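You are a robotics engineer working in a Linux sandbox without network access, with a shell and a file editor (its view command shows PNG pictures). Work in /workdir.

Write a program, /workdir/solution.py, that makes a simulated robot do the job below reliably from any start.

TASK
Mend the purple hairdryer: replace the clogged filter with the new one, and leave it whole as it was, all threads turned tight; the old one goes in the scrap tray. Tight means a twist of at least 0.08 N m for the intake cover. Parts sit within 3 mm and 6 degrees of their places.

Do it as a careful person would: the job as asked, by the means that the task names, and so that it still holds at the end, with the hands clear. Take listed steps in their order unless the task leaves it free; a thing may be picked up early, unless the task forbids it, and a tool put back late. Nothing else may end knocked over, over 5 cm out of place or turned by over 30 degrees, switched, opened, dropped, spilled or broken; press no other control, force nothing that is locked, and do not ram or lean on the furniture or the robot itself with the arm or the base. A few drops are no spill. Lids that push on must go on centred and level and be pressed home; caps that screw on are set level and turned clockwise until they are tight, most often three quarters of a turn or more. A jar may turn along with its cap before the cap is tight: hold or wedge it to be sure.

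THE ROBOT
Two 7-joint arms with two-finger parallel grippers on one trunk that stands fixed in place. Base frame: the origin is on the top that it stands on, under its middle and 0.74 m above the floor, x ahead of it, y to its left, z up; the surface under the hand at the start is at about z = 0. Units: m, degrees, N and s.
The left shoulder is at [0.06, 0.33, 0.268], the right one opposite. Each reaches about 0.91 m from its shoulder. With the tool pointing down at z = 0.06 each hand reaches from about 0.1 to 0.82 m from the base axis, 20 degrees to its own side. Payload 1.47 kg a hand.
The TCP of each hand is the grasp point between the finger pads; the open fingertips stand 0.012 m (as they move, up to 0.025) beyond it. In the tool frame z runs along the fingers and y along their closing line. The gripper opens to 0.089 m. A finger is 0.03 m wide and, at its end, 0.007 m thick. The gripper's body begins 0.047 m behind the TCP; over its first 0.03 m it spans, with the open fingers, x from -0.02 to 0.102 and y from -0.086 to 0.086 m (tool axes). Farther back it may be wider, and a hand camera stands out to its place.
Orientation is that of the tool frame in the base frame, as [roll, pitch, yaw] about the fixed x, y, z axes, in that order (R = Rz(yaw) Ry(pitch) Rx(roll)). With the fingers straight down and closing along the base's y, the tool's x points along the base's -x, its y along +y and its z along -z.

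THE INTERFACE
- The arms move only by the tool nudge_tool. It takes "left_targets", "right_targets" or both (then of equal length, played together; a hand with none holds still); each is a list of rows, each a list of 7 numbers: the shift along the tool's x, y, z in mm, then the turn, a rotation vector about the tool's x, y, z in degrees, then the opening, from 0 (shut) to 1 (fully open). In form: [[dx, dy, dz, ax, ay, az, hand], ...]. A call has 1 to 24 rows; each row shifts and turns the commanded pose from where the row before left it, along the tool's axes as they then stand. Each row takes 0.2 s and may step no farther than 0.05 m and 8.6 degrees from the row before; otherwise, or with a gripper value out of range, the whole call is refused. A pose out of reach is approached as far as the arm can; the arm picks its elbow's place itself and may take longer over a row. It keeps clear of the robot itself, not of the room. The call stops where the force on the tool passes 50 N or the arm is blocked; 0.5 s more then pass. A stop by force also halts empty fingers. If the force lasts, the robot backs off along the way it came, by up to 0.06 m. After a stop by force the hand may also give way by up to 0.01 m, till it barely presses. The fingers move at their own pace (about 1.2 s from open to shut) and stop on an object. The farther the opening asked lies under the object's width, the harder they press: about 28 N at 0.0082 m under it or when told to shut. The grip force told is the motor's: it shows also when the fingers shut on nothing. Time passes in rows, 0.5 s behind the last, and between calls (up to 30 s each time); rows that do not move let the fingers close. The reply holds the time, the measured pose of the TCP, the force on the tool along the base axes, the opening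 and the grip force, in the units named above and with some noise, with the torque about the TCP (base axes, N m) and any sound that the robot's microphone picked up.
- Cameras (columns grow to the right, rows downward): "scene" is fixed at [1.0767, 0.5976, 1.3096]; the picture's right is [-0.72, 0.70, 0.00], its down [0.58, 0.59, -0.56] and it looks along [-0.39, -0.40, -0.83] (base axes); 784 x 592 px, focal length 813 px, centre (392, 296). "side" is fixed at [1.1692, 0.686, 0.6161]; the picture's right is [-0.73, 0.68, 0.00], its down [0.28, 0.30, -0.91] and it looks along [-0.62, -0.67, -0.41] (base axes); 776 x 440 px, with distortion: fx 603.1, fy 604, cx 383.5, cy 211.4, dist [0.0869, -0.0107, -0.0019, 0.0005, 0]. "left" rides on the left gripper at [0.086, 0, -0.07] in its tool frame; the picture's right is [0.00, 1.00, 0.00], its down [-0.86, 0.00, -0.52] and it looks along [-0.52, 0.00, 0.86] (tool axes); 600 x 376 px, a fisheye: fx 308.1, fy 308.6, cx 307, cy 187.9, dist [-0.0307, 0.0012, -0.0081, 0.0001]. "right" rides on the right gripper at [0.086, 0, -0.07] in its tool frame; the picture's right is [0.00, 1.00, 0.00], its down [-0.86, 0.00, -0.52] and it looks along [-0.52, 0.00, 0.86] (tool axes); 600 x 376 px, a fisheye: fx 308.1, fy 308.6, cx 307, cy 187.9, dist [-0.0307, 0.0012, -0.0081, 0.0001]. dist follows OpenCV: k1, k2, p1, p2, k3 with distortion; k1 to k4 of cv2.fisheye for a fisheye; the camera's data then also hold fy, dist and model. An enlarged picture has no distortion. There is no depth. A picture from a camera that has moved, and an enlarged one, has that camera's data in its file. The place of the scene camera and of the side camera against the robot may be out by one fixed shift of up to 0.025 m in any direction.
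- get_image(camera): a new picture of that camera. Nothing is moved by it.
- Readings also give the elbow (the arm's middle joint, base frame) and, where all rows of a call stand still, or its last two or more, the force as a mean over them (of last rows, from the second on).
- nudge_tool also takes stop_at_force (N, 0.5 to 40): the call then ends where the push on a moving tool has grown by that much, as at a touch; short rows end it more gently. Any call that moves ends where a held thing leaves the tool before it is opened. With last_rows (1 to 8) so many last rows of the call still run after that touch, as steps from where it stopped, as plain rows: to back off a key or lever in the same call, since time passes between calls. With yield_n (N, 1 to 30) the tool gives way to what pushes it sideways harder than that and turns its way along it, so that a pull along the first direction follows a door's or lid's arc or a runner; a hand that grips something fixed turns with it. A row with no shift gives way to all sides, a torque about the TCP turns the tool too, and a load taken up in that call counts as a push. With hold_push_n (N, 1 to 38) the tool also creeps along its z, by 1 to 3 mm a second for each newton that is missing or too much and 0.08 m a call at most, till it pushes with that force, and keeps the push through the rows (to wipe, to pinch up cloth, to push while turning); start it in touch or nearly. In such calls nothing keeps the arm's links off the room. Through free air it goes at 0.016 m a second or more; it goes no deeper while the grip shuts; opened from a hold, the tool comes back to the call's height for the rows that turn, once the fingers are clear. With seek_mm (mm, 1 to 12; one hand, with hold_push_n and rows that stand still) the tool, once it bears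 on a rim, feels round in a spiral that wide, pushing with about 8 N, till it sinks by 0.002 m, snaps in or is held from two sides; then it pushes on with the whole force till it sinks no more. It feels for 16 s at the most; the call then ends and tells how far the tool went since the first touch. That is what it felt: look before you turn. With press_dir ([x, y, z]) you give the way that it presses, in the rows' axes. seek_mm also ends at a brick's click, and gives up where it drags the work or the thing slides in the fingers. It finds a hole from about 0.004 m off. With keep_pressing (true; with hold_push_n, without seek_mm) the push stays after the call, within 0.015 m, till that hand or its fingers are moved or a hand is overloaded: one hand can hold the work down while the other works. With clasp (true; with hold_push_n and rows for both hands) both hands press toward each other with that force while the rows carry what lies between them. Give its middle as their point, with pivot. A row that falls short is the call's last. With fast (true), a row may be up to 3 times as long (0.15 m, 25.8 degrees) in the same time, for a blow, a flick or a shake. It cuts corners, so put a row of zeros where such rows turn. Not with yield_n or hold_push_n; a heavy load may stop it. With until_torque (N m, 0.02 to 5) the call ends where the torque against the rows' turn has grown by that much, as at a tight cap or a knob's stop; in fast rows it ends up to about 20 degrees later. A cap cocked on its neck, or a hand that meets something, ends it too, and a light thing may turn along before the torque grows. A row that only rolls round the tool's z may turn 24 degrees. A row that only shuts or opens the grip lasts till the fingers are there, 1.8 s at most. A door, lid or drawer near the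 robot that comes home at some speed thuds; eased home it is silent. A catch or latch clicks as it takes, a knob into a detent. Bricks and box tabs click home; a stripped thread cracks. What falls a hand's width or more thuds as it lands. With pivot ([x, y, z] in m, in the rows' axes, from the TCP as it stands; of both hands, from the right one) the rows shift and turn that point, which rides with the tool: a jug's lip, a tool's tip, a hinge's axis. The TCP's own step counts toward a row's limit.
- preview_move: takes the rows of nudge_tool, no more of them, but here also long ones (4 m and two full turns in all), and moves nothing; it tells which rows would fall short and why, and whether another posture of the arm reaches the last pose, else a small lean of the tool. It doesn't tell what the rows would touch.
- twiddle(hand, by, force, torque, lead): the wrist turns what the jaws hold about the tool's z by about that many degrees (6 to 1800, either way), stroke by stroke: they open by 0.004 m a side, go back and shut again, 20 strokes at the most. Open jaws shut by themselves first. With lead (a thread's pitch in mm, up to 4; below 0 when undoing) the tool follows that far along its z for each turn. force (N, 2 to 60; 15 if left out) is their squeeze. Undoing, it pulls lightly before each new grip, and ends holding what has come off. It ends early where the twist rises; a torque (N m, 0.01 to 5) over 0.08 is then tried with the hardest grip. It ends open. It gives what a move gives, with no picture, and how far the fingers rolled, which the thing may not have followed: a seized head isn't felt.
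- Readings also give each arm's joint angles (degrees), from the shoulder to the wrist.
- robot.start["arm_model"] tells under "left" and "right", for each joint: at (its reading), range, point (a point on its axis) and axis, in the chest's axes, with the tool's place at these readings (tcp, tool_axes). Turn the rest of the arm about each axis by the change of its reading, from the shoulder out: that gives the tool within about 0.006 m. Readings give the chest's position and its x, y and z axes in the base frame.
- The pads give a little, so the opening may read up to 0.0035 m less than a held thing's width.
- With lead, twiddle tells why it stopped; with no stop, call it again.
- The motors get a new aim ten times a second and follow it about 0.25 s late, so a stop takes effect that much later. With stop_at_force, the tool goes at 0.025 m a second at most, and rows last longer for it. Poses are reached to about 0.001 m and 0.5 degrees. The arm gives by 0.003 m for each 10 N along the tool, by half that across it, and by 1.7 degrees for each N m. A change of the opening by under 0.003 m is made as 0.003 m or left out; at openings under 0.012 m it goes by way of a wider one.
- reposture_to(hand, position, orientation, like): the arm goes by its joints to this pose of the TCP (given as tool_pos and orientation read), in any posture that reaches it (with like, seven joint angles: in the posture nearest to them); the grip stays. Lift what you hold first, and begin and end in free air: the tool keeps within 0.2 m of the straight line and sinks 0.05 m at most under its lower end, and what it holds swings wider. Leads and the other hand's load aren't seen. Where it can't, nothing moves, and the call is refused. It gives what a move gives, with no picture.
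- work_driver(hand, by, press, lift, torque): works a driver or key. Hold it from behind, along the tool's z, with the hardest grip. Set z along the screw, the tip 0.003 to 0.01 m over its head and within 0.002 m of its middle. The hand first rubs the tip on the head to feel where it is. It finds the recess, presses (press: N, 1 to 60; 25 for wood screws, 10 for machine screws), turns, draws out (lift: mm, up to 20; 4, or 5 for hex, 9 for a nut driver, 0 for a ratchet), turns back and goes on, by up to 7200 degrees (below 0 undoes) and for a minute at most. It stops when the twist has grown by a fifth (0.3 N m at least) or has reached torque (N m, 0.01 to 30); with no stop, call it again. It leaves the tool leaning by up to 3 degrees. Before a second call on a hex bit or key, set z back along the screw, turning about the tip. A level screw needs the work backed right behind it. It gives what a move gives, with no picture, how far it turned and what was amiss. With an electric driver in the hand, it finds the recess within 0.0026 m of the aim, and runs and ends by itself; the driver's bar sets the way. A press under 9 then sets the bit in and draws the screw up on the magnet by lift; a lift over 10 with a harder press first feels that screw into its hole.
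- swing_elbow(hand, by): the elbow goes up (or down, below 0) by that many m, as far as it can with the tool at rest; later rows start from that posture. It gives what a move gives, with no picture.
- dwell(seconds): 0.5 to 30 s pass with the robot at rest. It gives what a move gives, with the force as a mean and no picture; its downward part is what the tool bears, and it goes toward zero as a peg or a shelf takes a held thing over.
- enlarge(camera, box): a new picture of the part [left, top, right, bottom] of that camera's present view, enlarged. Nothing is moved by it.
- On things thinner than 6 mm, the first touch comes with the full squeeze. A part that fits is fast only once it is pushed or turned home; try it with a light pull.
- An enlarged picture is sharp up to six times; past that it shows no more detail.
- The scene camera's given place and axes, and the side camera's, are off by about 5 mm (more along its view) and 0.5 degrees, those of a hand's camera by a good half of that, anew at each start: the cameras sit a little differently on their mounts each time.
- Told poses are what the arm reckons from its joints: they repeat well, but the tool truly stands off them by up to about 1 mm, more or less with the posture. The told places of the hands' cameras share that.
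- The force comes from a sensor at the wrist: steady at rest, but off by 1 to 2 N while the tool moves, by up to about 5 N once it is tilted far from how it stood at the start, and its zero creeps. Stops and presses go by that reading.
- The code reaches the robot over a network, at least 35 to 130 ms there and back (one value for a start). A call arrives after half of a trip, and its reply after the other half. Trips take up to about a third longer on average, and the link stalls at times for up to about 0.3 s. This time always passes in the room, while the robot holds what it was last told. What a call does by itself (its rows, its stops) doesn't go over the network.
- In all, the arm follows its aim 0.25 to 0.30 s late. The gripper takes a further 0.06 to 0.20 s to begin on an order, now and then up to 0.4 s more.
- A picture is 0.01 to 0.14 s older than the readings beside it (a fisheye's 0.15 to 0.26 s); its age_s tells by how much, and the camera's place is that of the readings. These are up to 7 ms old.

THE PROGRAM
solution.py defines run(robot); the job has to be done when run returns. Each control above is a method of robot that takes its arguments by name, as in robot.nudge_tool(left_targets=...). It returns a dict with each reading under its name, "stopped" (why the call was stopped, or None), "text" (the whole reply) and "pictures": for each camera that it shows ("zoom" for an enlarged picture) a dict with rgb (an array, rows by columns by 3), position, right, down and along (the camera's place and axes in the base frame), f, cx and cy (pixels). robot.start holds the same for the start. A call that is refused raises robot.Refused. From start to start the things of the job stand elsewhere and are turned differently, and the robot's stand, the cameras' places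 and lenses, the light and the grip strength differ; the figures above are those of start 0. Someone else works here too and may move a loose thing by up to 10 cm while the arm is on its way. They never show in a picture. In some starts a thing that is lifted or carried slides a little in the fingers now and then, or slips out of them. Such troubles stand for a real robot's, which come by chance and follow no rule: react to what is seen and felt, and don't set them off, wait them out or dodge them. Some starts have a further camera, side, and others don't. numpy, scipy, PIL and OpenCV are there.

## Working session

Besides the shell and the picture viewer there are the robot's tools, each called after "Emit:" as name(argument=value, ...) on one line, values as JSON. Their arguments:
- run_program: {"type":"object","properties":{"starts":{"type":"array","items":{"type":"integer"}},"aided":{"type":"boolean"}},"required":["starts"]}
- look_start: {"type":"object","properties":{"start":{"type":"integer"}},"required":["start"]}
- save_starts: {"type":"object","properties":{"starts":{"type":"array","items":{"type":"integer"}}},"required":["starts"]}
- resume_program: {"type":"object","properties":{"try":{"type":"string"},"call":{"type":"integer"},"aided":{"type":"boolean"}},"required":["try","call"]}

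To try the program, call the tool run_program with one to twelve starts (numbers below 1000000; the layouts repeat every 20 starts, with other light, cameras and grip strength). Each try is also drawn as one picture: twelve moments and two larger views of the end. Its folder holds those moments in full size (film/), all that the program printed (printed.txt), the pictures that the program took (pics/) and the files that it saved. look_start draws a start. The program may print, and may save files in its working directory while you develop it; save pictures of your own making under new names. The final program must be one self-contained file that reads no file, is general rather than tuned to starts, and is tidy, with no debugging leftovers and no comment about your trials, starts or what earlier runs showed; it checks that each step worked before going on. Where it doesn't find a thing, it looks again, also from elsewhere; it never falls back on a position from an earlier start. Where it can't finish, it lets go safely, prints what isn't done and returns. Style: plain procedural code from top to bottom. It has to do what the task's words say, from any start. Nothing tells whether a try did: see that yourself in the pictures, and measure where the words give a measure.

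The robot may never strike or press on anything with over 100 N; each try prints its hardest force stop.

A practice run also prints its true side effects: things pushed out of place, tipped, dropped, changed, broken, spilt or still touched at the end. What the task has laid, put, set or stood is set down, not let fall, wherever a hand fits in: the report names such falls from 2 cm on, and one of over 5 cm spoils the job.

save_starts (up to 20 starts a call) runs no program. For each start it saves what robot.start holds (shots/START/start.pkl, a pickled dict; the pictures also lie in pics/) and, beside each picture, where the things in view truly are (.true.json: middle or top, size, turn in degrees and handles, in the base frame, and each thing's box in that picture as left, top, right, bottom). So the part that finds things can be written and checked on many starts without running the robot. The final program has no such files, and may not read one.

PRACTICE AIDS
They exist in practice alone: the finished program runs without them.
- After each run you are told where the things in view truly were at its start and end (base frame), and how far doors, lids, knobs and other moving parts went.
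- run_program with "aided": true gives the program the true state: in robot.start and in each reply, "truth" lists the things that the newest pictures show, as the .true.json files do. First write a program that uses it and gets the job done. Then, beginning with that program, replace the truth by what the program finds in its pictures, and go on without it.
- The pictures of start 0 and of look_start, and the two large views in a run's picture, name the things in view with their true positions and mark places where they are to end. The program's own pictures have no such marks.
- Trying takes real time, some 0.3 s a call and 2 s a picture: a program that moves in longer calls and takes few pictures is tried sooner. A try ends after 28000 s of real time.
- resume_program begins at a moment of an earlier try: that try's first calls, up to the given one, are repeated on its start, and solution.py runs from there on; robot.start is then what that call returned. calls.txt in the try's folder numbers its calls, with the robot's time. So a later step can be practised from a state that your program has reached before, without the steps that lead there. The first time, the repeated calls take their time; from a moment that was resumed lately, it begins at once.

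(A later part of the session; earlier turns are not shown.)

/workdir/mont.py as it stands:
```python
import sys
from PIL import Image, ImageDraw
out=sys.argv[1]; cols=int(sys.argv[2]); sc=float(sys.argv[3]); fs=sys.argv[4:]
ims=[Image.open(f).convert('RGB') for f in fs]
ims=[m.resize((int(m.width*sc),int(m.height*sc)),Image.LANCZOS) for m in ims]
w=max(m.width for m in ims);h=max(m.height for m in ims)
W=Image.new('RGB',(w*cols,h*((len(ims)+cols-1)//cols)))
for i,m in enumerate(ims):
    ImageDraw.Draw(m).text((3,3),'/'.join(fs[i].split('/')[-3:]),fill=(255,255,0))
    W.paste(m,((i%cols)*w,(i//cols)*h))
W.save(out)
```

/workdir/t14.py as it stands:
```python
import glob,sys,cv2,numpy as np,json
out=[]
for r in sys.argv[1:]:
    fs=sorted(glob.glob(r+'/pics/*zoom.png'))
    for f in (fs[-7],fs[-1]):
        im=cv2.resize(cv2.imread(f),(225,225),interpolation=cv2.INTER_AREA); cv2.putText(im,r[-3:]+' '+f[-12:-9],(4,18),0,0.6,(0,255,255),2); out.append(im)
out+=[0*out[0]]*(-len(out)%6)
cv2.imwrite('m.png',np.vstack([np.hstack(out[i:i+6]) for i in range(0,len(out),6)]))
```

View /workdir/runs/061_start233/film.png

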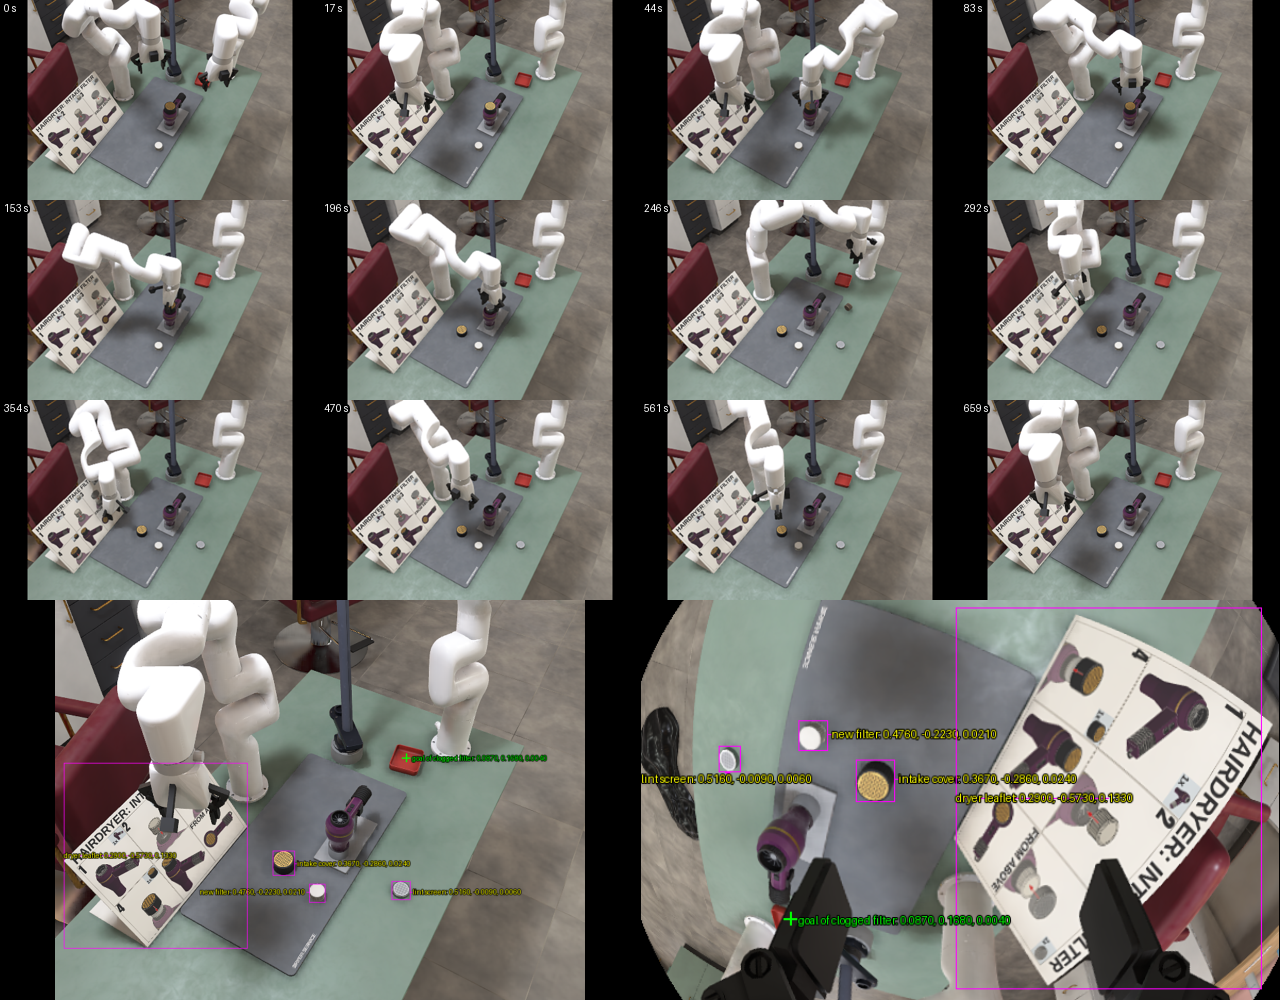

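```bash
cd /workdir && A=runs/061_start233; ls $A/film; python mont.py m.png 3 0.62 $A/film/06_246s.png $A/pics/173_zoom.png $A/pics/180_scene.png $A/pics/229_zoom.png $A/pics/232_zoom.png $A/film/08_354s.png; python -c "
import cv2; print(cv2.imread('m.png').shape)"
```

```text
00_0s.png
01_17s.png
02_44s.png
03_83s.png
04_153s.png
05_196s.png
06_246s.png
07_292s.png
08_354s.png
09_470s.png
10_561s.png
11_659s.png
(744, 1458, 3)
```

View /workdir/m.png

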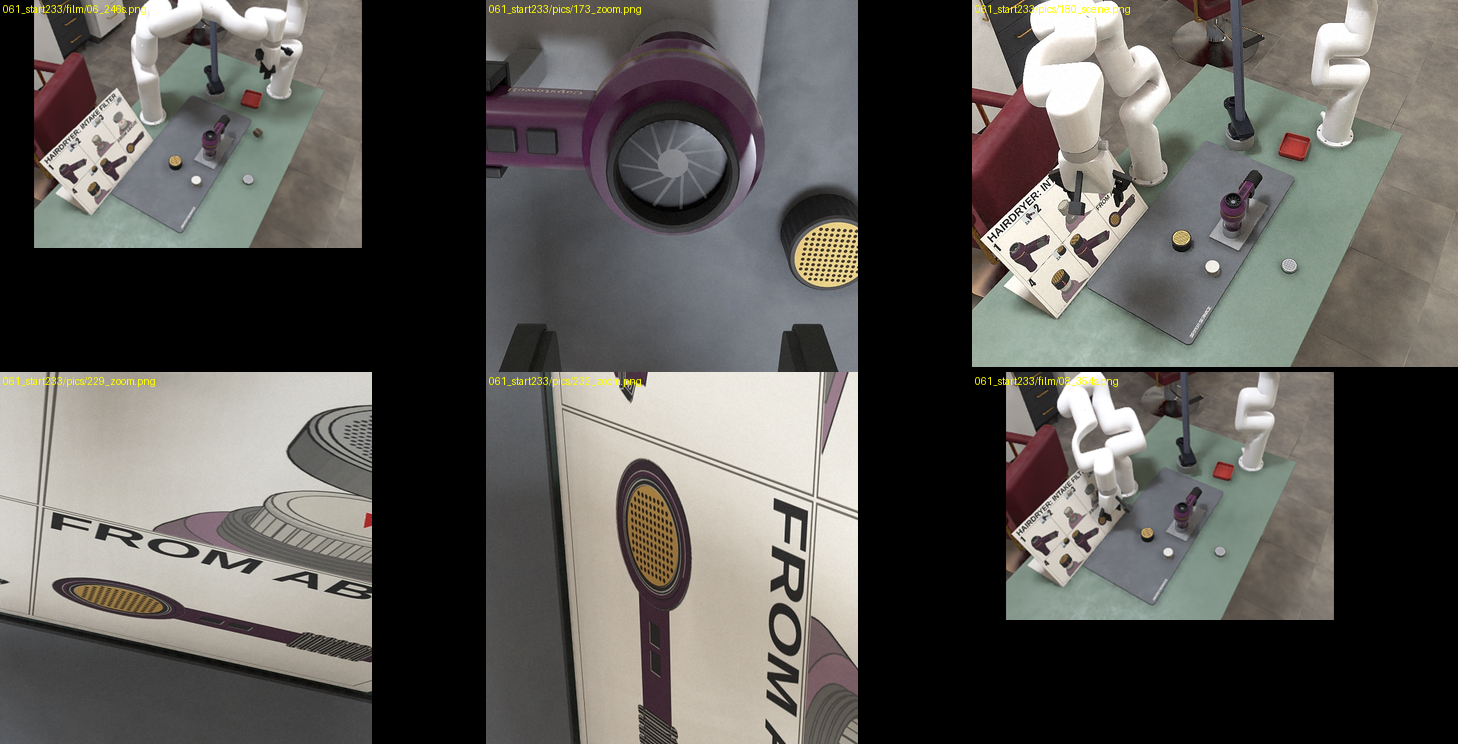

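```bash
cd /workdir && python t14.py runs/056_start21[2348] runs/056_start222 runs/061_start22[4679] runs/061_start23[45] runs/061_start230; cmp solution.py runs/061_start235/solution.py && cmp solution.py runs/055_start200/solution.py && echo same; awk 'length>100' solution.py | wc -l; grep -c -E "truth|pickle|[^_a-z]open\(" solution.py; grep -H "left the tool" runs/05[56]_start*/printed.txt runs/061_start*/printed.txt | cut -d/ -f2 | uniq -c; grep -l "take the hands clear$" runs/05[56]_start*/printed.txt runs/061_start*/printed.txt | xargs grep -L "^Not done" | wc -l
```

```text
same
0
0
      2 055_start211
      1 056_start216
      1 056_start221
      1 061_start233
35
```

View /workdir/m.png

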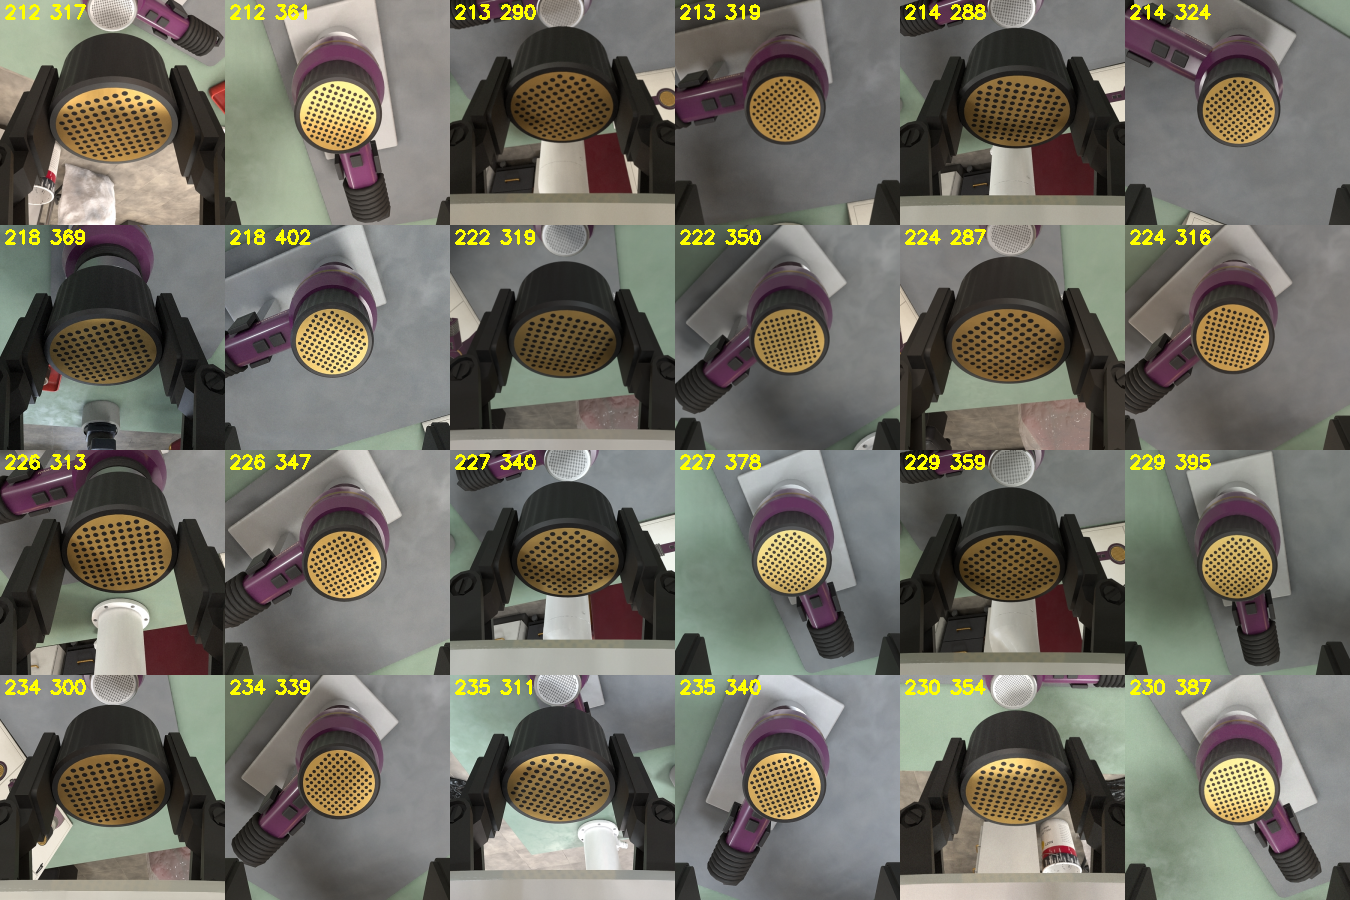

